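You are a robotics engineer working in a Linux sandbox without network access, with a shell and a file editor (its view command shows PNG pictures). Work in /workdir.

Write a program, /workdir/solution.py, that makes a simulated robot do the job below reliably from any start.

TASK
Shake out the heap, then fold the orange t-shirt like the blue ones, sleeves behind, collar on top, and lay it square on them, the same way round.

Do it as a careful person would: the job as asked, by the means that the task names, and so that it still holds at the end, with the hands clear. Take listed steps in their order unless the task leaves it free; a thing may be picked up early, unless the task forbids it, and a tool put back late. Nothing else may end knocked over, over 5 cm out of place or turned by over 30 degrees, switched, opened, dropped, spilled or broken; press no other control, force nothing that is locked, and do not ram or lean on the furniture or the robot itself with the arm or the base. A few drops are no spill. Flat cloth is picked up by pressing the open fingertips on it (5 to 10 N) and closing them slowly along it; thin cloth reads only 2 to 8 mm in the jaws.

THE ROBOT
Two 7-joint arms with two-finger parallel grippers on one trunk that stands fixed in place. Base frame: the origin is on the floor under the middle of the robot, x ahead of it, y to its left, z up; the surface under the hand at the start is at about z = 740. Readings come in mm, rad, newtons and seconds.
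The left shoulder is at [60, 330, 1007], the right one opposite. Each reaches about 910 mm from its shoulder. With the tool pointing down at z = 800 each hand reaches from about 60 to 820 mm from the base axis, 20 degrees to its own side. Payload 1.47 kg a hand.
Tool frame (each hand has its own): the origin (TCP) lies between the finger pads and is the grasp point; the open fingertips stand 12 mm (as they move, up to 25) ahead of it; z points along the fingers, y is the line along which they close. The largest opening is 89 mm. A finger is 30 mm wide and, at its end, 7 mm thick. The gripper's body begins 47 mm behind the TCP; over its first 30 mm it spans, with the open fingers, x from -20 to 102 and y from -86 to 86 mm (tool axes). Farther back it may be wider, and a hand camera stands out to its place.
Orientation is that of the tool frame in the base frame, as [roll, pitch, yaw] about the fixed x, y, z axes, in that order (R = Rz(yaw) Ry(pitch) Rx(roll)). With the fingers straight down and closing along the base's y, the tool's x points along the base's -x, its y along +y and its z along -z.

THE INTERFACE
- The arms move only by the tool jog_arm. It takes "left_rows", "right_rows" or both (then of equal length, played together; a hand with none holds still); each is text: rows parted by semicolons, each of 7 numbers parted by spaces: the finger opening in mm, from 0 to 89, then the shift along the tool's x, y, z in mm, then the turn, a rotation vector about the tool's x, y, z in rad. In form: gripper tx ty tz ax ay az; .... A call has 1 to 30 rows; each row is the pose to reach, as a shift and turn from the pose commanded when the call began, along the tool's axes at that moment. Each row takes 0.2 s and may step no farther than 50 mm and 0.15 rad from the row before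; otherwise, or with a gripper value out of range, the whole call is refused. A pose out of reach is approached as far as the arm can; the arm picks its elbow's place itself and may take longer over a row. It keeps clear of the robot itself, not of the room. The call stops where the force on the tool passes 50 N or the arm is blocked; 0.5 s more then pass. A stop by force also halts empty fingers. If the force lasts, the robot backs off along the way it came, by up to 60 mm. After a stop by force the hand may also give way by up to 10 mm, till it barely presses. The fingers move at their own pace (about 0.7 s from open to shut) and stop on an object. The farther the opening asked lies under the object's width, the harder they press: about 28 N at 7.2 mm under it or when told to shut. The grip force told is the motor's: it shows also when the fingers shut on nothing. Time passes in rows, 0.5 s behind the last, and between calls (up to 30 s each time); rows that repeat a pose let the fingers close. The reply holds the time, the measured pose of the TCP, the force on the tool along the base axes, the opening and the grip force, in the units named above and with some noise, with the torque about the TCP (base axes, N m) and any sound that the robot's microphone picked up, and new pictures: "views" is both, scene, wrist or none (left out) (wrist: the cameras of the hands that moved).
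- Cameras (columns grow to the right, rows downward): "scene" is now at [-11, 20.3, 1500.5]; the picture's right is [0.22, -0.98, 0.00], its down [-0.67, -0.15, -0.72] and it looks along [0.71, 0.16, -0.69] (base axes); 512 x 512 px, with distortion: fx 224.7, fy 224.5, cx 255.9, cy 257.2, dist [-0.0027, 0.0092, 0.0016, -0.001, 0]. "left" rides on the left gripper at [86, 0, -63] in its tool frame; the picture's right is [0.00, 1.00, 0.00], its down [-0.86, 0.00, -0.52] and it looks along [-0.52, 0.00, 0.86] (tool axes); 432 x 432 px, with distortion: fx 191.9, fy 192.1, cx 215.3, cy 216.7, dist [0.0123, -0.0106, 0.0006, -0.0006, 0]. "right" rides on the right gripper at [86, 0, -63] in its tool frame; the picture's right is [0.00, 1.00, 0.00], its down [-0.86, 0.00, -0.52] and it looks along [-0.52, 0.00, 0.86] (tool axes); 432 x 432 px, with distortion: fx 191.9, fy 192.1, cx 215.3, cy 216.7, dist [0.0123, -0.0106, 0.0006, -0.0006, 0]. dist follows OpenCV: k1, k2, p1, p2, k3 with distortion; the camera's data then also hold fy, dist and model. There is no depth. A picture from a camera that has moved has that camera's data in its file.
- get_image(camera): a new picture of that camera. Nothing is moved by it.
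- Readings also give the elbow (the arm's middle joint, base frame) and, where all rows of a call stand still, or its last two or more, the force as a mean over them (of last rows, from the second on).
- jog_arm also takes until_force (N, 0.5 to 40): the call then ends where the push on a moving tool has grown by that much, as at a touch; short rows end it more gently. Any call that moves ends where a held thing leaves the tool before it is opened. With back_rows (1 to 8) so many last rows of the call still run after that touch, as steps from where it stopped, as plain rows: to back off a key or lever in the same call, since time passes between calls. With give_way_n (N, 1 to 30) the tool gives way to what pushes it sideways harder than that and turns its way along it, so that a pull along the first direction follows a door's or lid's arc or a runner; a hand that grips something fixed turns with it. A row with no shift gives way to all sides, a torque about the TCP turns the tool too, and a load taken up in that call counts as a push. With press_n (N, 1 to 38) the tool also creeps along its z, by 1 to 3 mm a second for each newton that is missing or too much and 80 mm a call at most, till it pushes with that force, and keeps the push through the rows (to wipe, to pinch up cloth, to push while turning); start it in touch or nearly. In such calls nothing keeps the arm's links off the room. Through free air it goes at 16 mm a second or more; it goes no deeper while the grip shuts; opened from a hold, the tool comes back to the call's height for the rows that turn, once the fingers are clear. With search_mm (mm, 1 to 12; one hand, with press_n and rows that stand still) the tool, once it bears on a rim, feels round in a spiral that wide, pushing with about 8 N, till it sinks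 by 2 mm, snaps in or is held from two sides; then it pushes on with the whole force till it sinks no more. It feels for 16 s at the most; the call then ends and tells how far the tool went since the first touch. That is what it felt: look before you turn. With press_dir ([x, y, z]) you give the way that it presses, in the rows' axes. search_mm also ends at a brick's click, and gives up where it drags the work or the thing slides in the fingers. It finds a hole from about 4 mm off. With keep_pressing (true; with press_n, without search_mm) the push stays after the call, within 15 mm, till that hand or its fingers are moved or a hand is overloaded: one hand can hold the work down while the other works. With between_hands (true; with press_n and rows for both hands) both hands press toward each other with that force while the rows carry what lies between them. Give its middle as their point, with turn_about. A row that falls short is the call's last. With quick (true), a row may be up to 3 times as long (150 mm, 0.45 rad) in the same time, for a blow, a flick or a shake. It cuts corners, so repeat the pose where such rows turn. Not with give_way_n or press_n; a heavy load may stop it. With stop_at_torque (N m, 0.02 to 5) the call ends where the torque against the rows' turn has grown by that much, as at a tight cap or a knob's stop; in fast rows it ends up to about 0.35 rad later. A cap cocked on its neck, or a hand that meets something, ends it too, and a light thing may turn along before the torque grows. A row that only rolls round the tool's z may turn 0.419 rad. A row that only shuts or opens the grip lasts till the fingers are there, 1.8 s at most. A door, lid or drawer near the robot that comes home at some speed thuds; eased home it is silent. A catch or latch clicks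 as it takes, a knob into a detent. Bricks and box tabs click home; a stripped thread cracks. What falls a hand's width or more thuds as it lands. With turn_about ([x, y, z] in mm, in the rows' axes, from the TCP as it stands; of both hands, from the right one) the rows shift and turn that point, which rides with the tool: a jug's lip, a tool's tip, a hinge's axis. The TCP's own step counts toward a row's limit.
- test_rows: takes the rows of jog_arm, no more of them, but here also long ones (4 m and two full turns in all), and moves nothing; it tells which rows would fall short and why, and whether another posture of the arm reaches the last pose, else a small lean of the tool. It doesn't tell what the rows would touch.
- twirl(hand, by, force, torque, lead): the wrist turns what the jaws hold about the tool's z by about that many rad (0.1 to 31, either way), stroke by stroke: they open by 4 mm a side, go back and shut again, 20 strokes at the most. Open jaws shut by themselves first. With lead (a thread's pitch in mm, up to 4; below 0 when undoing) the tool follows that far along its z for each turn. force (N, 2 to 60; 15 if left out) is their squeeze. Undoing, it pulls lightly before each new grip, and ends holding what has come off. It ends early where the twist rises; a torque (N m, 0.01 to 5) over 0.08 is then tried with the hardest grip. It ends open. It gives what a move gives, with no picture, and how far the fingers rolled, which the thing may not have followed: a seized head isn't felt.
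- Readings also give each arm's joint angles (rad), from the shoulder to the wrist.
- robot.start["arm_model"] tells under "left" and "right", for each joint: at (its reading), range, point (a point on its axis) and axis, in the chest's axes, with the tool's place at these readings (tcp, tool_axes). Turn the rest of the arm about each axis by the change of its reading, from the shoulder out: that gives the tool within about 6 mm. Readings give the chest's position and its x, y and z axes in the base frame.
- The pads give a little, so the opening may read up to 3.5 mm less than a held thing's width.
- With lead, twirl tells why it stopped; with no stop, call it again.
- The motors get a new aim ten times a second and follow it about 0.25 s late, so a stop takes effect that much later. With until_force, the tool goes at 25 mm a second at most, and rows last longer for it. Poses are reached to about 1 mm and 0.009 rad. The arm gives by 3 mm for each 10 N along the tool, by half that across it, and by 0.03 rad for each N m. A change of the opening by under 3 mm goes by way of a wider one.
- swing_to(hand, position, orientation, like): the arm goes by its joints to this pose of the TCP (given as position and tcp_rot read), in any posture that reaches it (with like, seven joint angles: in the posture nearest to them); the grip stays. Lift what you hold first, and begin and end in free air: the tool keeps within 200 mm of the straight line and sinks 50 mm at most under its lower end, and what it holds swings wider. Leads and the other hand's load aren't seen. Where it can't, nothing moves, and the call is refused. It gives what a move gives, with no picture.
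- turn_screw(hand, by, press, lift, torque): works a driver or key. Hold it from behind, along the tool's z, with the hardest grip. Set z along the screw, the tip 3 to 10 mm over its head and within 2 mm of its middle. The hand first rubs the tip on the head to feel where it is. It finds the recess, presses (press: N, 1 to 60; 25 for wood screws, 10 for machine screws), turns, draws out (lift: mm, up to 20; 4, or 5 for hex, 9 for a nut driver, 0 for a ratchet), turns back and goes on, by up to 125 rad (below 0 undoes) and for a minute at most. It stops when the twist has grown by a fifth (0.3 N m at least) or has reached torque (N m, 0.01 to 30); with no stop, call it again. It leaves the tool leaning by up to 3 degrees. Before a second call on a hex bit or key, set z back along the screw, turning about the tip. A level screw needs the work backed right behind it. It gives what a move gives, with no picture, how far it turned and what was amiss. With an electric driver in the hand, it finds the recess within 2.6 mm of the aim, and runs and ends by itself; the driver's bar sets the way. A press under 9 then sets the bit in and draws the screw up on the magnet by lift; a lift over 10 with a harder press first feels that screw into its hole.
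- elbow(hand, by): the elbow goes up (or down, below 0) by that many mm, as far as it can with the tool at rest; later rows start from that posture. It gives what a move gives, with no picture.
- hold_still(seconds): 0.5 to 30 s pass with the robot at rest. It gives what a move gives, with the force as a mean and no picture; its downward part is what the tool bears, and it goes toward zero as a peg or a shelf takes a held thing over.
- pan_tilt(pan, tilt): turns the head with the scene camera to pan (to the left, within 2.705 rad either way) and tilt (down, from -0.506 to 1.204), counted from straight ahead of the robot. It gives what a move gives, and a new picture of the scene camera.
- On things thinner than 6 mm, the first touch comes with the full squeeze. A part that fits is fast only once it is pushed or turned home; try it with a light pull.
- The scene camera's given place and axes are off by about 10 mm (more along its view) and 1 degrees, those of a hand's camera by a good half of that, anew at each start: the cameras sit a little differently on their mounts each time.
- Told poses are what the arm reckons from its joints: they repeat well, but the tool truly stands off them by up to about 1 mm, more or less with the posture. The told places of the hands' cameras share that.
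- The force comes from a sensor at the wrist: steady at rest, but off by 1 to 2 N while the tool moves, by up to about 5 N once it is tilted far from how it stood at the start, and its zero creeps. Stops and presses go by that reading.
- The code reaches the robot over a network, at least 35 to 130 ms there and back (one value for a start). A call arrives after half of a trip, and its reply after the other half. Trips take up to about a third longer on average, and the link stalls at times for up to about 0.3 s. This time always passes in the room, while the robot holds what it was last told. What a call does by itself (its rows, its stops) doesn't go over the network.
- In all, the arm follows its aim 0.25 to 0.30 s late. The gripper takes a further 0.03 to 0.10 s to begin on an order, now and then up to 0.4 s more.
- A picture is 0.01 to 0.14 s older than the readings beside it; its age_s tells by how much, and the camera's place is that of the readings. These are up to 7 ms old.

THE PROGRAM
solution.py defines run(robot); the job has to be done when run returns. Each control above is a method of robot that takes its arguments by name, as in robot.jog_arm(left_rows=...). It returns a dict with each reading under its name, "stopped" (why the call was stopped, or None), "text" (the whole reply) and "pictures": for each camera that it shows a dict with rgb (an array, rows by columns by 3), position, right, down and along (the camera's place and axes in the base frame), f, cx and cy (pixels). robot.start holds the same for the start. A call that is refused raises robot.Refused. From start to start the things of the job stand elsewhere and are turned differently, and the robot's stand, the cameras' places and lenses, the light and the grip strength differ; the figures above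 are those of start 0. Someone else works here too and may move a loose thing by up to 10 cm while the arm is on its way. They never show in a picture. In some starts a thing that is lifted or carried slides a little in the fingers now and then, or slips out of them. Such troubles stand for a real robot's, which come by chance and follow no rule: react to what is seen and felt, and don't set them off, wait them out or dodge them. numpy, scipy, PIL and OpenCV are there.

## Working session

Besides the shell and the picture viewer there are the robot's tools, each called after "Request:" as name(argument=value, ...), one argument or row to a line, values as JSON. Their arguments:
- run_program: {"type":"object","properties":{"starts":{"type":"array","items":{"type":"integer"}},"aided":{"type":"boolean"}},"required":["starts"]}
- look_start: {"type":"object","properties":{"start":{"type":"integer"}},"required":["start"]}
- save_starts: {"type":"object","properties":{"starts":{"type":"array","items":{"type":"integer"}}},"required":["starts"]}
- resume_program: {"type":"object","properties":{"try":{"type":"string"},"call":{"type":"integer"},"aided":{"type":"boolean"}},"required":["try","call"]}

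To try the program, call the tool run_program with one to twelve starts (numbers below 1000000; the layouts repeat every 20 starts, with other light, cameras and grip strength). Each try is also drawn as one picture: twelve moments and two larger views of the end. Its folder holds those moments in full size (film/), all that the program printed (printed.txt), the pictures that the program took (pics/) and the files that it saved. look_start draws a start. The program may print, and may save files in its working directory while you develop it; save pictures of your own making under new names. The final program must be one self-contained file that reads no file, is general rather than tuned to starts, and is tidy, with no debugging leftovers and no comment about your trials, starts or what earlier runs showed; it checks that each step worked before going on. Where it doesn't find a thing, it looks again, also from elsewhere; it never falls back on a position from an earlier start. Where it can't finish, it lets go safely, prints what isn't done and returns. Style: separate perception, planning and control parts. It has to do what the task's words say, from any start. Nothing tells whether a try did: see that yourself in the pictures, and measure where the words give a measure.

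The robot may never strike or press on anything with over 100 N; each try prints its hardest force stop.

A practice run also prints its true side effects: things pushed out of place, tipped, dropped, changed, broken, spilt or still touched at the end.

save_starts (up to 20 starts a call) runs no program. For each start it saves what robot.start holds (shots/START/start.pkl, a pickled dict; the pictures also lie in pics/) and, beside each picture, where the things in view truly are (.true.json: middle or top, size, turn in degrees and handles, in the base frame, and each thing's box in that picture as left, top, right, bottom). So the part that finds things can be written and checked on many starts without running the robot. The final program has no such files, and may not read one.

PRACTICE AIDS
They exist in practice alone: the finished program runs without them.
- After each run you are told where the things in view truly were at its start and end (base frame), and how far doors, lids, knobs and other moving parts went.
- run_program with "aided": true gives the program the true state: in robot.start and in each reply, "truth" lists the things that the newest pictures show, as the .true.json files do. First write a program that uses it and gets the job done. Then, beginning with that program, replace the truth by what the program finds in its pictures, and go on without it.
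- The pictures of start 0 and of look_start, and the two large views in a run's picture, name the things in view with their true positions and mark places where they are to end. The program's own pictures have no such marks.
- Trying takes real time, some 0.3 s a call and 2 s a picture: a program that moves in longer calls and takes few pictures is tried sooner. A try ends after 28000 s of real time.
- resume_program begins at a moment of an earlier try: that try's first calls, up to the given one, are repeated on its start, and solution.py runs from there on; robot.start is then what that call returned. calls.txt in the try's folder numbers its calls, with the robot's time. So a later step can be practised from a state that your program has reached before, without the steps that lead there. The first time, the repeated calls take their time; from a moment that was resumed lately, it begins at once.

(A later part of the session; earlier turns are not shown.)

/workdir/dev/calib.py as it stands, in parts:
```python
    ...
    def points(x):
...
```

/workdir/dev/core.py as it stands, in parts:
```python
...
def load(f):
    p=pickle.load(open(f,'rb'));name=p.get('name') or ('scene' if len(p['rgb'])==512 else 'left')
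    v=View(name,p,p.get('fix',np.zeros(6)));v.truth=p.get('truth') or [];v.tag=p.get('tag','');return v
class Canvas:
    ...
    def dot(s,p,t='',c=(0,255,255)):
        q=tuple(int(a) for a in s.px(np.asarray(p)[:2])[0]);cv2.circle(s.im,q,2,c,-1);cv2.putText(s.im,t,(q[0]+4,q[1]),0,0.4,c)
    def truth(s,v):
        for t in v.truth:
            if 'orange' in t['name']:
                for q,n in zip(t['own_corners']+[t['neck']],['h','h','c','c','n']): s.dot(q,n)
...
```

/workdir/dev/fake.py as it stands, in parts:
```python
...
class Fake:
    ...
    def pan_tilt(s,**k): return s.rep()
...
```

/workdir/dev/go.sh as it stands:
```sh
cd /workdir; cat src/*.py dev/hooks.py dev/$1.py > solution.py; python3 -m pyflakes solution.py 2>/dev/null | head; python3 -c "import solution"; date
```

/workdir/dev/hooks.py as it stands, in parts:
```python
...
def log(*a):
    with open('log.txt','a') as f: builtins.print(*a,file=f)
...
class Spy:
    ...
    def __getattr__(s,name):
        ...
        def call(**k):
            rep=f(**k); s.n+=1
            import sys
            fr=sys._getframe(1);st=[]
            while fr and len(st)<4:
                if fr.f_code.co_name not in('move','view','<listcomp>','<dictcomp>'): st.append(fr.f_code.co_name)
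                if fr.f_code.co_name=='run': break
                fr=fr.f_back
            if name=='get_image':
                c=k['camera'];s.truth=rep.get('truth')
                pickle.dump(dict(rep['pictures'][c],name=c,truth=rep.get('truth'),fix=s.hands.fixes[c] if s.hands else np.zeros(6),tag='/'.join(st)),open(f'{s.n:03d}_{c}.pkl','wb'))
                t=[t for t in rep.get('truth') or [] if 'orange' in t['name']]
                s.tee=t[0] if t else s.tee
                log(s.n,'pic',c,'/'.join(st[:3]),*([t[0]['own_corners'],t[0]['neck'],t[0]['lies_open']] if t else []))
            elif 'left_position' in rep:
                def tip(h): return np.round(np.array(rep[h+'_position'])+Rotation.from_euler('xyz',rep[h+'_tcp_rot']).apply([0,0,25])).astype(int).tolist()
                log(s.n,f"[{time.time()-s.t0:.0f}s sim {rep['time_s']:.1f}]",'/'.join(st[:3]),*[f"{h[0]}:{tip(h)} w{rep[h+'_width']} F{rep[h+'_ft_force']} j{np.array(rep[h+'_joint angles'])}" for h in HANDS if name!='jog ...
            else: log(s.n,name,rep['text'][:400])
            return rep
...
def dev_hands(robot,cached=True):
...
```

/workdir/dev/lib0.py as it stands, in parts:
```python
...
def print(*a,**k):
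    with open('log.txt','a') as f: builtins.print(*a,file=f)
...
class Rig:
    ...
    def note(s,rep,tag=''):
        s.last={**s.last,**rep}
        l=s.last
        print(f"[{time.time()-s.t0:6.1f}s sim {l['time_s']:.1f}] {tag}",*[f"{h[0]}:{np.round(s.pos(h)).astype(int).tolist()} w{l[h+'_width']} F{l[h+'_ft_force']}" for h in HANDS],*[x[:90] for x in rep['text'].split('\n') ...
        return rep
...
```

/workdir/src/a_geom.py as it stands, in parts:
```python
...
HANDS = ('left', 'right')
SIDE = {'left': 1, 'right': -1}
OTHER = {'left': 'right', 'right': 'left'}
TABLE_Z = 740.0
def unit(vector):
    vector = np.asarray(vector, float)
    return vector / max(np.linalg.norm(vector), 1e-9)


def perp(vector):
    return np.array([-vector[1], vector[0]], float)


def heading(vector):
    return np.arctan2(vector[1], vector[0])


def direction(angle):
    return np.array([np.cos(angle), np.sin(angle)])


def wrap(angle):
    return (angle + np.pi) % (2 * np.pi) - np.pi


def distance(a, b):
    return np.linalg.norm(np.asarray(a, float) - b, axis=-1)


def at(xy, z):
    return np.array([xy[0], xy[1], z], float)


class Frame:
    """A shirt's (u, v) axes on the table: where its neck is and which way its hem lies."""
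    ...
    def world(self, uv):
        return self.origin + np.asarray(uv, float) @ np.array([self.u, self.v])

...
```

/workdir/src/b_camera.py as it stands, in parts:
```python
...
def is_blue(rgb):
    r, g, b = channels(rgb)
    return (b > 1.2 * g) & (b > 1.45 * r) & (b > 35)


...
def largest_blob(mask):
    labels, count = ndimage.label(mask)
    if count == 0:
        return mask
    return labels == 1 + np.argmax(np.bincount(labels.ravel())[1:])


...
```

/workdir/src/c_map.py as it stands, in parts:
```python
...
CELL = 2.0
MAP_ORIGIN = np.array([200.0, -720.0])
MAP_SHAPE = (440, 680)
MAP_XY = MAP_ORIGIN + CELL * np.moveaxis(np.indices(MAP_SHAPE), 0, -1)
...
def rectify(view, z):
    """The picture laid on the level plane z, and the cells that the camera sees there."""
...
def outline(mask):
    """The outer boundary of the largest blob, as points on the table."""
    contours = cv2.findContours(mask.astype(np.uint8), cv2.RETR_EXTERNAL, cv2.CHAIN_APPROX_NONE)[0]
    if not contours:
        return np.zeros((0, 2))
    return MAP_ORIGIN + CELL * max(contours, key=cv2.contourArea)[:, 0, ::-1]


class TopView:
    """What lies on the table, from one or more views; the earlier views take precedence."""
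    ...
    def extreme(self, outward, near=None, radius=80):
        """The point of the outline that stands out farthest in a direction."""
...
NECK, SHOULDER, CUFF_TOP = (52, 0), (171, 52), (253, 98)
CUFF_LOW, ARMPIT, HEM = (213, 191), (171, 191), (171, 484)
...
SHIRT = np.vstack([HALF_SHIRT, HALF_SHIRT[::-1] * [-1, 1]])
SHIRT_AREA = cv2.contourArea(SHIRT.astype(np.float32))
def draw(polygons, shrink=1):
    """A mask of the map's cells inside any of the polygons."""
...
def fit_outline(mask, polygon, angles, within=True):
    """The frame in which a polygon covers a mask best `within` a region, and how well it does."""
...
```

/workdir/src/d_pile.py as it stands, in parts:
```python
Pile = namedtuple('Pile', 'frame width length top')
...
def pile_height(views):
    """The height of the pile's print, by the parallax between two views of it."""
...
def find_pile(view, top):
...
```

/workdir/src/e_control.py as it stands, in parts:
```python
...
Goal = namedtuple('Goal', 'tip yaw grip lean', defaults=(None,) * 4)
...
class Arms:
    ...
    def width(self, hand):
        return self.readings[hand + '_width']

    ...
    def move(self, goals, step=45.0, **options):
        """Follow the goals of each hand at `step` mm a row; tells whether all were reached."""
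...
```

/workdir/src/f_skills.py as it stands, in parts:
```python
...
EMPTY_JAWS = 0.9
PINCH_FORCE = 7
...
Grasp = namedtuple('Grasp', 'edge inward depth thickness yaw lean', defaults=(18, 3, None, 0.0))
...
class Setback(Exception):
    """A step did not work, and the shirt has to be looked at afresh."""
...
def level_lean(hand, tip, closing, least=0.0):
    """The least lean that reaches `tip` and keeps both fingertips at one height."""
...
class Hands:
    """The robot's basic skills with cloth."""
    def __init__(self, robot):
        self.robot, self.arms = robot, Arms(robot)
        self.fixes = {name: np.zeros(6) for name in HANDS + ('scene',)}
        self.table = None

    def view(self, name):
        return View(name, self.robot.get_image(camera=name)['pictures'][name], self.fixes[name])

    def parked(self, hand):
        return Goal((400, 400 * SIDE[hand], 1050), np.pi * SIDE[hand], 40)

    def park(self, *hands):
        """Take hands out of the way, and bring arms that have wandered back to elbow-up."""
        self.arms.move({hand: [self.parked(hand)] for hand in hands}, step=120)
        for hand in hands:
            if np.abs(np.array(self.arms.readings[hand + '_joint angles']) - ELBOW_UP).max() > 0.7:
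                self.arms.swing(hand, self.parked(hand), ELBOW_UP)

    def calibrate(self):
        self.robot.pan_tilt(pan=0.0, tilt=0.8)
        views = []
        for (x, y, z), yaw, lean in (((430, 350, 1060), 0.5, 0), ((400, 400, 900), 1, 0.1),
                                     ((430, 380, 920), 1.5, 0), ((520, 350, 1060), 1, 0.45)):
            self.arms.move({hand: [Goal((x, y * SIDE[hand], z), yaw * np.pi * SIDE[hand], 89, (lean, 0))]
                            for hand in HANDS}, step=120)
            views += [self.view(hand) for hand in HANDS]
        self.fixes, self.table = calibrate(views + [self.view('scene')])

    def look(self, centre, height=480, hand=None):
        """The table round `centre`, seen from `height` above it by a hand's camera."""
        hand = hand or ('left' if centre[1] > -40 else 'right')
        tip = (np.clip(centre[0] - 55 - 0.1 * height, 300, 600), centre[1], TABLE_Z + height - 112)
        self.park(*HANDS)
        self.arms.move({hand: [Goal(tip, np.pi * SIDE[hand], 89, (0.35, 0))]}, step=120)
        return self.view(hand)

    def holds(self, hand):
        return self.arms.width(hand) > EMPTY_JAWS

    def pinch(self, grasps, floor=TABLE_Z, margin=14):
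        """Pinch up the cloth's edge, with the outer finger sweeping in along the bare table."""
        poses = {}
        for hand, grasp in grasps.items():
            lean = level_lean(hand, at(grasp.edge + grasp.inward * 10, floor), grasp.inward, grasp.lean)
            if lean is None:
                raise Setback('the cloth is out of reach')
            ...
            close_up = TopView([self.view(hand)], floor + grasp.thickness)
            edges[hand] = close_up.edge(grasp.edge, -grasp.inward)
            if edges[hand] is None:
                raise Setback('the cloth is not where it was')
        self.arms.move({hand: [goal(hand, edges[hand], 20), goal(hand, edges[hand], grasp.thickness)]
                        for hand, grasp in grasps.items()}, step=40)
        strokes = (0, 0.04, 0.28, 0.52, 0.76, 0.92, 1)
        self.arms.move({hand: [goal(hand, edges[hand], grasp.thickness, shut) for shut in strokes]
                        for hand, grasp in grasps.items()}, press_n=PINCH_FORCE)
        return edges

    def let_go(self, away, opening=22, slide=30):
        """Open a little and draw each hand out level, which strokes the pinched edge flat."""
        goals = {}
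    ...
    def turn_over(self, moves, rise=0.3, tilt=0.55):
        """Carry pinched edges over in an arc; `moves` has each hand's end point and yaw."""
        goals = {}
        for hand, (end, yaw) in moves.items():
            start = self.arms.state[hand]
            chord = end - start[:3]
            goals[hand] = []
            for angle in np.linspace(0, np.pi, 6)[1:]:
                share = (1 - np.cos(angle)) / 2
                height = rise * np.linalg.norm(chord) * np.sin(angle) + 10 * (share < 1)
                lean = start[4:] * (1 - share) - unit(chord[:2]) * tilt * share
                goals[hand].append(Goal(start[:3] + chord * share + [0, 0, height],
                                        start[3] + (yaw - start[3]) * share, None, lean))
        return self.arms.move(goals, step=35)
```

View /workdir/pics/a.png

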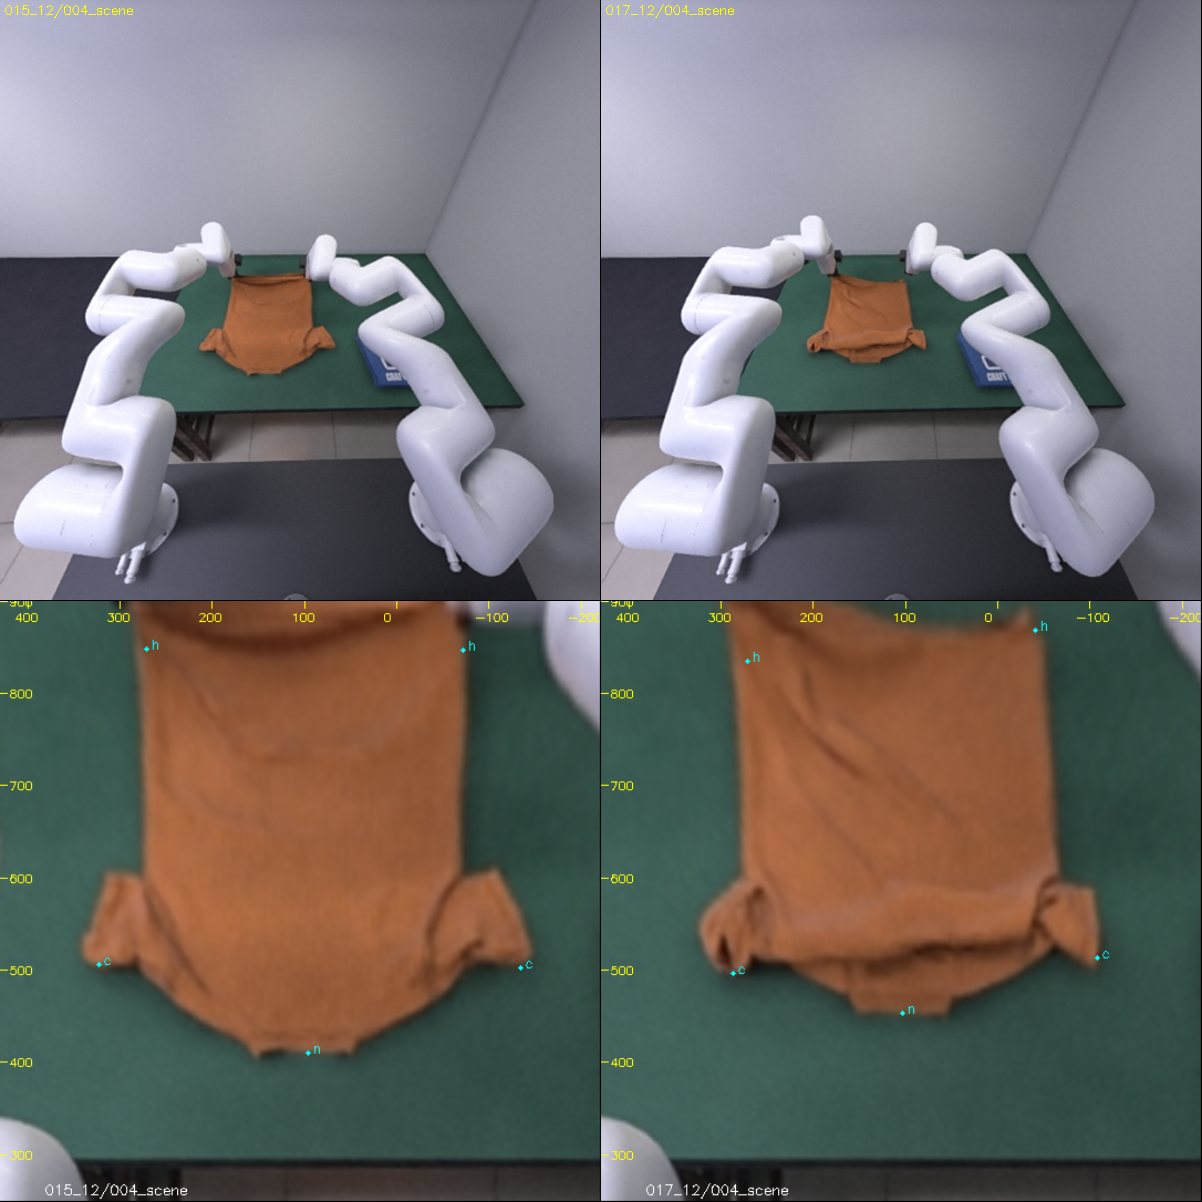

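```bash
cd /workdir; cat > src/d_lie.py <<'E'
Lie = namedtuple('Lie', 'score hems cuffs')
Lie.__doc__ = 'How the shirt lies: the places of both hem corners or both cuffs, where they are free.'


def fold_along(a, b, stays):
    """The shirt's outline when folded along a-b, with the side of the point `stays` left in place."""
    normal = unit(perp(b - a))
    normal *= np.sign((stays - a) @ normal)
    sheet = Frame((400, 0), 0)
    cells = sheet.local(MAP_XY[draw([sheet.world(SHIRT)])])
    cells -= 2 * np.minimum((cells - a) @ normal, 0)[:, None] * normal
    mask = np.zeros(MAP_SHAPE, bool)
    mask[tuple(np.round((sheet.world(cells) - MAP_ORIGIN) / CELL).astype(int).T)] = True
    border = sheet.local(outline(ndimage.binary_closing(mask, iterations=2)))
    return cv2.approxPolyDP(border.astype(np.float32), 3, True)[:, 0].astype(float)


def patterns():
    """The outlines that the shirt takes when laid down from two of its corners."""
    hems, flip = np.array([HEM, HEM]) * [[1, 1], [-1, 1]], np.array([-1.0, 1.0])
    yield SHIRT, hems, None
    for cuff in (CUFF_TOP, CUFF_LOW):
        yield fold_along(np.array(cuff, float), cuff * flip, hems[0]), hems, None
    for held in (SHOULDER, CUFF_TOP, CUFF_LOW):
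        cuffs = np.array([held * flip, CUFF_TOP])
        shape = fold_along(cuffs[0], hems[0], cuffs[1])
        yield shape, None, cuffs
        yield shape * flip, None, cuffs * flip


def recognise(top):
    """The pattern that fits the cloth best, with its free corners as they are seen."""
    if top.area < 0.45 * SHIRT_AREA:
        return Lie(0, None, None)
    fits = [(*fit_outline(top.cloth, shape, np.arange(0, 2 * np.pi, 0.25)), hems, cuffs)
            for shape, hems, cuffs in patterns()]
    frame, score, hems, cuffs = max(fits, key=lambda fit: fit[1])
    if hems is not None:
        return Lie(score, [top.extreme(frame.v + frame.u * np.sign(hem[0]), frame.world(hem))
                           for hem in hems], None)
    middle = top.points.mean(0)
    return Lie(score, None, [top.extreme(unit(cuff - middle), cuff) for cuff in frame.world(cuffs)])


def shows_print(top):
    return np.count_nonzero(top.print) * CELL ** 2 > 700


HALF_FOLDED = np.array([(20, 10), NECK, (62, 14), (90, 24), (171, 24), SHOULDER, CUFF_TOP,
                        CUFF_LOW, ARMPIT, (171, 242)], float)
HALF_FOLDED = np.vstack([HALF_FOLDED, HALF_FOLDED[::-1] * [-1, 1]])


def find_cuff(top, frame, side):
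    """The upper and lower corner of a sleeve that lies out to one side, as (|u|, v)."""
    border = frame.local(top.outline) * [side, 1]
    border = border[border[:, 0] > HEM[0] + 20]
    if len(border) < 20:
        return None
    return border[np.argmax(border @ [0.8, -0.6])], border[np.argmax(border @ [0.5, 0.85])]


Packet = namedtuple('Packet', 'frame width length fill')
Packet.__doc__ = 'A folded shirt: `frame` is at the middle of its collar edge, with v towards its fold.'


def find_packet(top, angle):
    """The tightest rectangle round the cloth whose v axis is near `angle`."""
    def extent(turn):
        return np.percentile(Frame((0, 0), turn).local(top.points), [0.3, 99.7], axis=0)

    angle = min(angle + np.arange(-0.3, 0.3, 0.01), key=lambda turn: np.diff(extent(turn), axis=0).prod())
    low, high = extent(angle) + [[-CELL / 2], [CELL / 2]]
    frame = Frame(Frame((0, 0), angle).world(((low[0] + high[0]) / 2, low[1])), angle)
    return Packet(frame, *(high - low), top.area / np.prod(high - low))


E
python3 - <<'E'
import re
p='/workdir/src/f_skills.py'
s=open(p).read()
s=s.replace('''    def holds(self, hand):
        return self.arms.width(hand) > EMPTY_JAWS
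''','''    def holds(self, hand):
        return EMPTY_JAWS < self.arms.width(hand) < 20

    def carry(self, goals, step=45.0):
        """Move hands that hold the cloth, and make sure that they still do."""
        self.arms.move(goals, step)
        if not all(self.holds(hand) for hand in goals):
            raise Setback('the cloth slipped out of the fingers')
''')
s=s.replace('''                        for hand, grasp in grasps.items()}, press_n=PINCH_FORCE)
        return edges
''','''                        for hand, grasp in grasps.items()}, press_n=PINCH_FORCE)
        if not all(self.holds(hand) for hand in grasps):
            raise Setback('the fingers did not get the cloth')
        return edges
''')
s=s.replace('''        return self.arms.move(goals, step=35)
''','''        self.carry(goals, step=35)

    def open(self):
        """Let go of whatever is held, and lift the hands off it."""
        goals = {}
        for hand in HANDS:
            tip, lean = self.arms.state[hand][:3], self.arms.state[hand][4:]
            goals[hand] = [Goal(grip=40)] * 2 + [Goal(at(tip, max(tip[2], TABLE_Z + 160)), lean=lean)]
        self.arms.move(goals, step=60)


class Span:
    """Both hands, holding the cloth between them."""

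    def __init__(self, hands):
        self.hands, self.arms = hands, hands.arms
        left, right = (self.arms.state[hand][:3] for hand in HANDS)
        self.middle, self.width = (left + right) / 2, distance(left[:2], right[:2])
        self.angle = heading(left - right) - np.pi / 2
        self.yaws = {hand: self.arms.state[hand][3] - self.angle for hand in HANDS}

    def goals(self, stations):
        """Each station has the (x, y, z) of the middle and the way that the span faces."""
        return {hand: [Goal(at((x, y) + perp(direction(angle)) * SIDE[hand] * self.width / 2, z),
                            SIDE[hand] * np.clip(SIDE[hand] * (self.yaws[hand] + angle), 0.2, 5.0))
                       for x, y, z, angle in stations] for hand in HANDS}

    def go(self, *stations, step=45.0):
        way = []
        for station in stations:
            legs = int(abs(station[3] - self.angle) / 0.4) + 1
            way += list(np.linspace(np.r_[self.middle, self.angle], station, legs + 1)[1:])
            self.middle, self.angle = np.array(station[:3], float), station[3]
        self.hands.carry(self.goals(way), step)

    def tighten(self, widest, slack):
        """Part the hands until the cloth is taut, then ease it by `slack`."""
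        self.width = widest
        self.arms.move(self.goals([(*self.middle, self.angle)]), step=6, until_force=3)
        self.width = distance(*(self.arms.tip(hand) for hand in HANDS)) - slack

    def shake(self):
        high = (*self.middle, self.angle)
        low = (*(self.middle + [25, 0, -70]), self.angle)
        self.go(high, low, high, low, high, high, high, step=100)
''')
open(p,'w').write(s)
E
cat > src/g_plan.py <<'E'
# ---------------------------------------------------------------------------------------
# Planning
# ---------------------------------------------------------------------------------------

HEM_GRIP = 16                   # a hem is held this far in from its corners
CREASE = 94                     # the sides are turned over about this line
PACKET_GRIP = 26                # so much of the packet's fold goes into the jaws


def yaw_near(way, wanted):
    """The yaw nearest to `wanted` at which the jaws close along `way`."""
    yaw = heading(way) - np.pi / 2
    return yaw + np.pi * np.round((wanted - yaw) / np.pi)


def tip_grasp(top, tip, depth=22):
    """A pinch at a point that stands out from the cloth."""
    inward = unit(top.points[distance(top.points, tip) < 55].mean(0) - tip)
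    return Grasp(tip, inward, depth, 5)


def can_pinch(hand, grasp, table):
    x, y = grasp.edge - grasp.inward * 25
    return (table[0] + 5 < x and table[2] < y < table[3]
            and level_lean(hand, at(grasp.edge, TABLE_Z), grasp.inward) is not None)


def plan_heap_grasp(top, table, skip):
    """The hand and pinch for the heap's most outstanding tip, passing over `skip` of them."""
    tips = top.outline[np.argsort(-distance(top.outline, top.points.mean(0)))]
    choices = []
    while len(tips):
        grasp = tip_grasp(top, tips[0])
        choices += [(hand, grasp) for hand in HANDS if can_pinch(hand, grasp, table)][:1]
        tips = tips[distance(tips, tips[0]) > 50]
    if not choices:
        raise Setback('the shirt is out of reach')
    return choices[skip % len(choices)]


def left_first(points, facing=0.0):
    return sorted(points, key=lambda point: -point @ perp(direction(facing)))


def plan_cuff_grasps(top, cuffs):
    return {hand: tip_grasp(top, cuff) for hand, cuff in zip(HANDS, left_first(cuffs))}


def plan_hem_grasps(top, corners, facing, yaws):
    """Pinches just inside both corners of the hem, for a span that faces that way."""
    left, right = left_first(corners, facing)
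    along = unit(left - right)
    inward = perp(along) * np.sign(perp(along) @ (top.points.mean(0) - left))
    return {hand: Grasp(corner - SIDE[hand] * along * HEM_GRIP, inward, yaw=yaw_near(inward, yaw))
            for hand, corner, yaw in zip(HANDS, (left, right), yaws)}


def plan_cuff_fold(frame, cuff, side):
    """The pinch on a cuff that takes the whole side of the half-folded shirt with it."""
    upper, lower = (frame.world(corner * [side, 1]) for corner in cuff)
    along = unit(lower - upper)
    return Grasp(upper + along * 28, perp(along) * -np.sign(perp(along) @ frame.u * side))


def plan_packet_grasps(top, packet):
    """Pinches at both ends of the packet's fold, where the folded sides lie on it."""
    frame = packet.frame
    local = frame.local(top.points)
    right, left = np.percentile(local[local[:, 1] > packet.length - 50, 0], [0.5, 99.5])
    return {hand: Grasp(frame.world((u, packet.length)), -frame.v, PACKET_GRIP, 8, yaw + frame.angle, 0.25)
            for hand, u, yaw in zip(HANDS, (left - 24, right + 24), (0.5 * np.pi, -1.5 * np.pi))}


E
cat > src/h_task.py <<'E'
# ---------------------------------------------------------------------------------------
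# The job
# ---------------------------------------------------------------------------------------

class Job:
    def __init__(self, robot):
        self.hands = Hands(robot)
        self.arms = self.hands.arms
        self.lane = 100.0
        self.heaps = 0

    def prepare(self):
        """Calibrate, and choose a lane on the table that is clear of the pile."""
        if self.hands.table is None:
            self.hands.calibrate()
        self.hands.park(*HANDS)
        self.lane = max(100.0, self.spot_pile()[:, 1].max() + 300)

    def spot_pile(self):
        for pan in (0.0, -0.5, 0.5):
            rgb, seen = rectify(self.hands.glance(pan), TABLE_Z + 35)
            blue = MAP_XY[largest_blob(ndimage.binary_opening(is_blue(rgb) & seen, iterations=2))]
            if len(blue) * CELL ** 2 > 15000:
                return blue
        raise Setback('the pile is nowhere to be seen')

    def measure_pile(self):
        middle = self.spot_pile().mean(0)
        views = [self.hands.look(middle + [0, aside], 440, 'right') for aside in (-90, 90)]
        height = pile_height(views)
        piles = [] if height is None else [find_pile(view, height) for view in views]
        if not piles or None in piles:
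            raise Setback('the pile is not wholly in view')
        ends = [np.mean([pile.frame.world((0, v * pile.length)) for pile in piles], 0) for v in (0, 1)]
        return Pile(Frame(ends[0], heading(ends[1] - ends[0])), np.mean([pile.width for pile in piles]),
                    distance(*ends), height)

    def survey(self):
        """Find the shirt with the head's camera, then look at it from above."""
        self.hands.park(*HANDS)
        for pan in (0.0, -0.5, 0.5):
            scene = self.hands.glance(pan)
            top = TopView([scene])
            if top.area > 8000:
                return TopView([self.hands.look((top.points.min(0) + top.points.max(0)) / 2), scene])
        raise Setback('the shirt is nowhere to be seen')

    # -- shaking out --------------------------------------------------------------------

    def shake_and_trail(self, hand, low):
        """Shake the shirt by one point, then draw it out to the left with its lowest point trailing."""
        high = Goal((500, 0, TABLE_Z + 630), SIDE[hand] * np.pi)
        tip = self.arms.state[hand][:3]
        self.hands.carry({hand: [Goal(tip + [0, 0, 130]), high]}, step=80)
        dip = Goal(np.add(high.tip, [0, 0, -95]))
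        self.hands.carry({hand: [dip, high, dip, high, dip] + [high] * 4}, step=100)
        self.hands.carry({hand: [Goal((500, 610 - low, TABLE_Z + low))]})

    def pinch_trailing_end(self, hand):
        scene = self.hands.glance()
        rough = TopView([scene]).extreme(np.array([0, -1.0]))
        self.arms.move({hand: [Goal(at(rough - [40, 20], TABLE_Z + 190), SIDE[hand] * np.pi, 60, (0.25, 0))]},
                       step=120)
        top = TopView([self.hands.view(hand)])
        self.hands.pinch({hand: tip_grasp(top, top.extreme(np.array([0, -1.0]), rough, 120))})

    def shake_out_heap(self, top):
        """Go from lowest point to lowest point, to two corners that are far apart."""
        hand, grasp = plan_heap_grasp(top, self.hands.table, self.heaps)
        self.heaps += 1
        self.hands.park(OTHER[hand])
        self.hands.pinch({hand: grasp})
        self.shake_and_trail(hand, 200 if hand == 'left' else 330)
        self.hands.open()
        self.hands.park(*HANDS)
        self.pinch_trailing_end('left')
        self.shake_and_trail('left', 250)
        self.pinch_trailing_end('right')
        span = Span(self.hands)
        span.width = 380
        span.go((470, self.lane + 40, 1150, 0), step=60)
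        self.shake_and_lay(span)

    def shake_and_lay(self, span):
        span.tighten(580, 15)
        span.shake()
        y = span.middle[1]
        span.go((335, y, 1190, 0), (335, y, 1190, 0), (750, y, 785, 0))
        self.hands.open()

    def shake_by_cuffs(self, top, cuffs):
        self.hands.pinch(plan_cuff_grasps(top, cuffs))
        span = Span(self.hands)
        span.width = min(span.width - 30, 410)
        span.go((*span.middle[:2], TABLE_Z + 120, span.angle), (470, self.lane + 40, 1190, 0), step=60)
        self.shake_and_lay(span)

    def hang_by_hem(self, grasps):
        self.hands.pinch(grasps)
        span = Span(self.hands)
        span.width = min(span.width, 300) - 10
        span.go((*span.middle[:2], TABLE_Z + 200, span.angle), (500, self.lane, 1260, 0), step=60)
        span.tighten(350, 8)
        span.shake()
        return span

    def change_hands(self, span):
        """Put the hem down pointing away from the robot, and take each corner with the other hand."""
        turned = np.pi / 2
        span.go((545, 160, 1230, turned), (545, 160, TABLE_Z + 235, turned), (545, -40, TABLE_Z + 22, turned))
        corners = [self.arms.state[hand][:2].copy() for hand in HANDS]
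        self.hands.let_go({hand: np.array([0, -1.0]) for hand in HANDS})
        self.hands.open()
        top = TopView([self.hands.look((545, 0), 400)])
        corners = [top.extreme(np.array([way, -1.0]), corner) for way, corner in zip((-1, 1), corners)]
        self.hands.park(*HANDS)
        return self.hang_by_hem(plan_hem_grasps(top, corners, -turned, (np.pi, -np.pi)))

    def lay_face_down(self, top, hems):
        """Lay the shirt out by its hem, which stays in the hands; returns its frame."""
        span = self.hang_by_hem(plan_hem_grasps(top, hems, 0, (0.5 * np.pi, -1.5 * np.pi)))
        changed = False
        for _ in range(4):
            if not changed and shows_print(TopView([self.hands.glance()], TABLE_Z + 150)):
                span, changed = self.change_hands(span), True
            span.go(*[(x, self.lane, z, 0) for x, z in
                      ((350, 1260), (350, 1260), (390, 1200), (770, 830), (840, 800))])
            top = TopView([self.hands.glance()])
            frame, score = fit_outline(top.cloth, SHIRT, [0], MAP_XY[..., 0] < 720)
            note('laid', frame.origin, frame.angle, score, top.print.sum(), span.width)
            if score > 0.9 and not shows_print(top) and all(find_cuff(top, frame, side) for side in (1, -1)):
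                border = frame.local(top.outline)
                return Frame(frame.world((0, np.percentile(border[abs(border[:, 0]) < 70, 1], 4))), frame.angle)
            span.go((600, self.lane, 1050, 0), (500, self.lane, 1260, 0), step=60)
            span.shake()
        raise Setback('the shirt does not lie flat')

    def spread(self):
        for _ in range(4):
            top = self.survey()
            lie = recognise(top)
            note('lie', lie, top.area)
            self.hands.park(*HANDS)
            if lie.score < 0.72:
                self.shake_out_heap(top)
            elif lie.hems is None:
                self.shake_by_cuffs(top, lie.cuffs)
            else:
                return self.lay_face_down(top, lie.hems)
        raise Setback('the shirt does not shake out')

    # -- folding ------------------------------------------------------------------------

    def fold_in_half(self, frame):
        half = Span(self.hands).width / 2
        self.hands.turn_over({hand: (at(frame.world((SIDE[hand] * half, 28)), TABLE_Z + 18),
                                     self.arms.state[hand][3] + frame.angle) for hand in HANDS}, tilt=0.28)
        self.hands.let_go({hand: -frame.v for hand in HANDS}, opening=18)
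        self.hands.open()
        top = TopView([self.hands.look(frame.world((0, 120)), 380)])
        frame, score = fit_outline(top.cloth, HALF_FOLDED, [frame.angle])
        note('half', frame.origin, frame.angle, score)
        if score < 0.88:
            raise Setback('the fold in half is askew')
        return frame, top

    def fold_side(self, hand, frame, top):
        side = SIDE[hand]
        cuff = find_cuff(top, frame, side)
        if cuff is None:
            raise Setback('a sleeve is tucked away')
        grasp = plan_cuff_fold(frame, cuff, side)
        self.hands.park(OTHER[hand])
        held = frame.local(self.hands.pinch({hand: grasp})[hand] + grasp.inward * grasp.depth)
        outward = 2 * (grasp.inward @ frame.u) * frame.u - grasp.inward
        end = at(frame.world((2 * side * CREASE - held[0], held[1])), TABLE_Z + 28)
        yaw = self.arms.state[hand][3] + wrap(heading(outward) - heading(grasp.inward))
        self.hands.turn_over({hand: (end, yaw)}, rise=0.35, tilt=0.5)
        self.hands.let_go({hand: outward}, opening=18)
        self.hands.open()

    def fold(self, frame):
        frame, top = self.fold_in_half(frame)
        self.fold_side('left', frame, top)
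        self.fold_side('right', frame, TopView([self.hands.look(frame.world((0, 120)), 380, 'right')]))
        return frame

    # -- stacking -----------------------------------------------------------------------

    def stack(self, frame):
        """Hang the packet by its fold and lay it on the pile, collar first, which turns it face up."""
        pile = self.measure_pile()
        top = TopView([self.hands.look(frame.world((0, 120)), 380)], TABLE_Z + 12)
        packet = find_packet(top, frame.angle)
        note('pile', pile.frame.origin, pile.frame.angle, pile[1:], 'packet', packet.frame.origin, packet.frame.angle, packet[1:])
        grasps = plan_packet_grasps(top, packet)
        across = {hand: packet.frame.local(grasp.edge)[0] for hand, grasp in grasps.items()}
        self.hands.park(*HANDS)

        def goals(frame, stations):
            return {hand: [Goal(at(frame.world((across[hand], v)), z),
                                grasps[hand].yaw + wrap(frame.angle - packet.frame.angle), None,
                                frame.v * lean - frame.u * SIDE[hand] * 0.25)
                           for v, z, lean in stations] for hand in HANDS}

        self.arms.move({hand: [Goal(at(grasp.edge + packet.frame.u * SIDE[hand] * 60, 950), grasp.yaw, 50,
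                                    (0, -SIDE[hand] * 0.25))] for hand, grasp in grasps.items()}, step=120)
        self.hands.pinch(grasps)
        held, half = packet.length - PACKET_GRIP, packet.length / 2
        hang = held + 5
        self.hands.carry(goals(packet.frame, [(held - back, TABLE_Z + up, 0) for back, up in
                                              ((10, 40), (90, 150), (170, hang), (190, hang + 70))]), step=35)
        target = Frame(pile.frame.world((0, pile.length / 2 + 6)), pile.frame.angle + np.pi)
        self.hands.carry(goals(target, [(half + 5, pile.top + hang + up, 0) for up in (30, 28, 26)]), step=35)
        self.hands.carry(goals(target, [(v, pile.top + up, lean) for v, up, lean in (
            (half, hang + 3, 0), (half - 0.45 * hang, 0.62 * hang, 0),
            (PACKET_GRIP - half + 25, 45, 0.2), (PACKET_GRIP - half, 24, 0.28))]), step=25)
        self.hands.let_go({hand: -target.v for hand in HANDS}, opening=30, slide=40)
        self.hands.open()
        top = TopView([self.hands.look(target.origin, 400, 'right')], pile.top + 14)
        laid = find_packet(top, pile.frame.angle)
        note('final', pile.frame.local(laid.frame.world([(0, 0), (0, laid.length)])), wrap(laid.frame.angle - pile.frame.angle), laid[1:], top.print.sum())
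        self.hands.park(*HANDS)

    def put_down(self):
        """Lower whatever is still held onto the table, and let go of it."""
        held = [hand for hand in HANDS if self.hands.holds(hand) and self.arms.tip(hand)[2] > TABLE_Z + 130]
        if held:
            shift = (550, self.lane) - np.mean([self.arms.state[hand][:2] for hand in held], 0)
            self.arms.move({hand: [Goal(at(self.arms.state[hand][:2] + shift, z))
                                   for z in (self.arms.state[hand][2], TABLE_Z + 100)] for hand in held})
        self.hands.open()


def do_job(job, attempts):
    for _ in range(attempts):
        try:
            job.prepare()
            job.stack(job.fold(job.spread()))
            return
        except Setback as setback:
            print(f'Setback: {setback}.')
            note('SETBACK', setback)
            job.put_down()
    job.hands.park(*HANDS)
    print('Not done: the orange t-shirt is not folded on the pile.')


E
python3 - <<'E'
p='/workdir/src/f_skills.py'
s=open(p).read()
s=s.replace('''        self.table = None
''','''        self.table, self.pan = None, None
''')
s=s.replace('''    def parked(self, hand):''','''    def glance(self, pan=0.0):
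        """A view of the table from the head."""
        if pan != self.pan:
            self.robot.pan_tilt(pan=pan, tilt=0.8)
            self.pan = pan
        return self.view('scene')

    def parked(self, hand):''')
s=s.replace('''        self.robot.pan_tilt(pan=0.0, tilt=0.8)
        views = []''','''        views = []''').replace("calibrate(views + [self.view('scene')])","calibrate(views + [self.glance()])")
s=s.replace('''        self.arms.move({hand: [self.parked(hand)] for hand in hands}, step=120)
        for hand in hands:''','''        hands = [hand for hand in hands if distance(self.arms.state[hand][:3], self.parked(hand).tip) > 5]
        if hands:
            self.arms.move({hand: [self.parked(hand)] for hand in hands}, step=120)
        for hand in hands:''')
s=s.replace('''        self.park(*HANDS)
        self.arms.move({hand: [Goal(tip''','''        self.park(*HANDS)
        self.arms.move({hand: [Goal(tip''')
open(p,'w').write(s)
p='/workdir/dev/hooks.py'
s=open(p).read()
s+='''def note(*a): log('NOTE',*[round(float(x),3) if isinstance(x,float) else x for x in a])
def dev_job(robot,cached=True):
    job=Job(robot);job.hands=dev_hands(robot,cached);job.arms=job.hands.arms
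    return job
'''
s=s.replace("('move','view','<listcomp>','<dictcomp>')","('move','view','glance','carry','<listcomp>','<dictcomp>')")
open(p,'w').write(s)
E
cat > dev/full.py <<'E'
def run(robot):
    do_job(dev_job(robot),2)
E
sh dev/go.sh full; cd dev; cat > v4.py <<'E'
from core import *
import time
ims=[]
t=time.time();P=list(patterns());print(time.time()-t)
for shape,h,c in P:
    im=np.zeros((300,300,3),np.uint8);cv2.polylines(im,[((shape+[300,50])/2).astype(np.int32)],True,(255,255,255))
    for q in (h if h is not None else c): cv2.circle(im,tuple(int(a) for a in (q+[300,50])/2),3,(255,0,0))
    ims.append(im)
for f in sorted(glob.glob('../runs/004_start*/two2.pkl')):
    v=load(f);top=TopView([v]);t=time.time();l=recognise(top);print(f,l,time.time()-t)
    c=Canvas(v,(250,850,-200,400),2,744,f[8:]);c.truth(v)
    for q in l.hems or l.cuffs or []: c.dot(q,'H' if l.hems else 'C',(255,0,255))
    ims.append(c.im)
sheet(ims,5)
E
python3 v4.py
```

```text
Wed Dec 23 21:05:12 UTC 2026
0.03590106964111328
../runs/004_start0/two2.pkl Lie(score=np.float64(0.8452602393570351), hems=None, cuffs=[array([703. , 386.5]), array([432.3, 109. ])]) 0.9681544303894043
../runs/004_start1/two2.pkl Lie(score=np.float64(0.8800586790828204), hems=None, cuffs=[array([718. , 350.7]), array([417.8,  35. ])]) 0.8963356018066406
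../runs/004_start12/two2.pkl Lie(score=np.float64(0.8510773634412022), hems=[array([358. , -67.2]), array([364. , 264.5])], cuffs=None) 0.8916499614715576
../runs/004_start2/two2.pkl Lie(score=np.float64(0.9322457378012934), hems=None, cuffs=[array([726. , 368.4]), array([420.7,  77. ])]) 0.9219703674316406
../runs/004_start3/two2.pkl Lie(score=np.float64(0.9262223365928975), hems=[array([396.8, -33.2]), array([389.7, 286.7])], cuffs=None) 0.8528437614440918
../runs/004_start5/two2.pkl Lie(score=np.float64(0.9267754092568602), hems=None, cuffs=[array([731., 355.]), array([415.1, -65.4])]) 0.8740012645721436
../runs/004_start8/two2.pkl Lie(score=0, hems=None, cuffs=None) 1.2636184692382812e-05
../runs/004_start9/two2.pkl Lie(score=np.float64(0.8857893728270689), hems=None, cuffs=[array([ 738. , -127.1]), array([338.3, 244. ])]) 0.9061667919158936
```

View /workdir/pics/a.png

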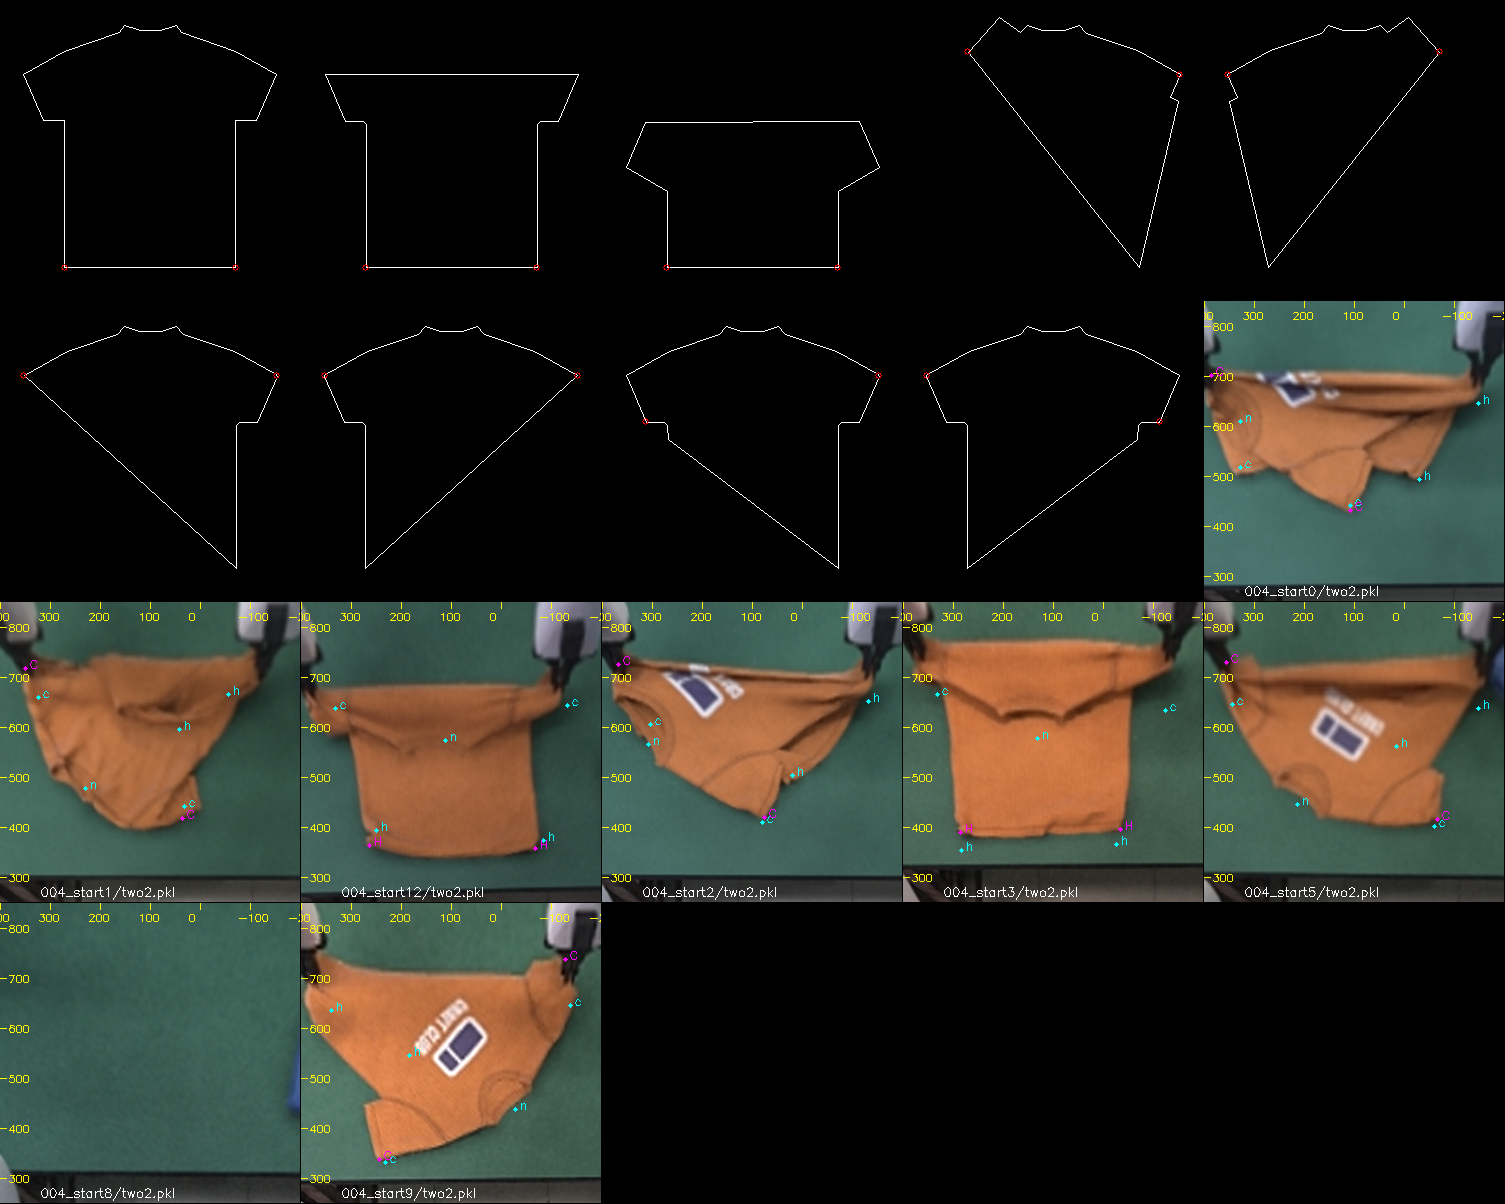

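```bash
cd /workdir; cat dev/fake.py; python3 - <<'E'
p='/workdir/src/d_lie.py'
s=open(p).read()
s=s.replace('''    for held in (SHOULDER, CUFF_TOP, CUFF_LOW):
''','''    for held in (NECK, SHOULDER, CUFF_LOW):
        shape = fold_along(np.array(CUFF_TOP, float), held * flip, hems[0])
        yield shape, hems, None
        yield shape * flip, hems, None
    for held in (NECK, SHOULDER, CUFF_TOP, CUFF_LOW):
''')
open(p,'w').write(s)
E
cd dev; python3 v4.py
```

```text
import pickle,sys,numpy as np,os
from scipy.spatial.transform import Rotation as Rot
class Fake:
    """kinematic stand-in that only checks the rows' form"""
    class Refused(Exception): pass
    def __init__(s,i=0):
        s.start=pickle.load(open(f'/workdir/shots/{i}/start.pkl','rb'))
        import json
        s.start['truth']=json.load(open(f'/workdir/shots/{i}/pics/000_scene.true.json'))['things']
        s.s=dict(s.start)
    def rep(s): return dict(s.s,text='',stopped=None)
    def pan_tilt(s,**k): return s.rep()
    def hold_still(s,**k): return s.rep()
    def get_image(s,camera): return s.rep()
    def jog_arm(s,**k):
        f=3 if k.get('quick') else 1
        for h in('left','right'):
            if h+'_rows' not in k: continue
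            rows=np.array([[float(v) for v in r.split()] for r in k[h+'_rows'].split(';')]);assert len(rows)<=30
            pp=np.zeros(3);pr=Rot.identity()
            for r in rows:
                R=Rot.from_rotvec(r[4:]);assert np.linalg.norm(r[1:4]-pp)<=50*f,('step',r);assert (pr.inv()*R).magnitude()<=0.15*f,('turn',(pr.inv()*R).magnitude());assert 0<=r[0]<=89
                pp=r[1:4];pr=R
            R0=Rot.from_euler('xyz',s.s[h+'_tcp_rot'])
            s.s[h+'_position']=list(np.array(s.s[h+'_position'])+R0.apply(pp));s.s[h+'_tcp_rot']=list((R0*pr).as_euler('xyz'));s.s[h+'_width']=max(rows[-1,0],4)
        s.s['time_s']+=len(rows)*.2+.6
        return s.rep()
if __name__=='__main__':
    sys.path.insert(0,'/workdir');os.makedirs('/tmp/f',exist_ok=True);os.chdir('/tmp/f')
    import solution;solution.run(Fake())
0.06082010269165039
../runs/004_start0/two2.pkl Lie(score=np.float64(0.8452602393570351), hems=None, cuffs=[array([703. , 386.5]), array([432.3, 109. ])]) 1.642059564590454
../runs/004_start1/two2.pkl Lie(score=np.float64(0.8800586790828204), hems=None, cuffs=[array([718. , 350.7]), array([417.8,  35. ])]) 1.6906375885009766
../runs/004_start12/two2.pkl Lie(score=np.float64(0.8921243824469631), hems=[array([360. , -68.3]), array([363.6, 263.6])], cuffs=None) 1.7352054119110107
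../runs/004_start2/two2.pkl Lie(score=np.float64(0.9322457378012934), hems=None, cuffs=[array([726. , 368.4]), array([420.7,  77. ])]) 1.7999517917633057
../runs/004_start3/two2.pkl Lie(score=np.float64(0.9262223365928975), hems=[array([396.8, -33.2]), array([389.7, 286.7])], cuffs=None) 1.6572327613830566
../runs/004_start5/two2.pkl Lie(score=np.float64(0.9267754092568602), hems=None, cuffs=[array([731., 355.]), array([415.1, -65.4])]) 1.6255848407745361
../runs/004_start8/two2.pkl Lie(score=0, hems=None, cuffs=None) 1.2874603271484375e-05
../runs/004_start9/two2.pkl Lie(score=np.float64(0.8857893728270689), hems=None, cuffs=[array([ 738. , -127.1]), array([338.3, 244. ])]) 1.6683738231658936
```

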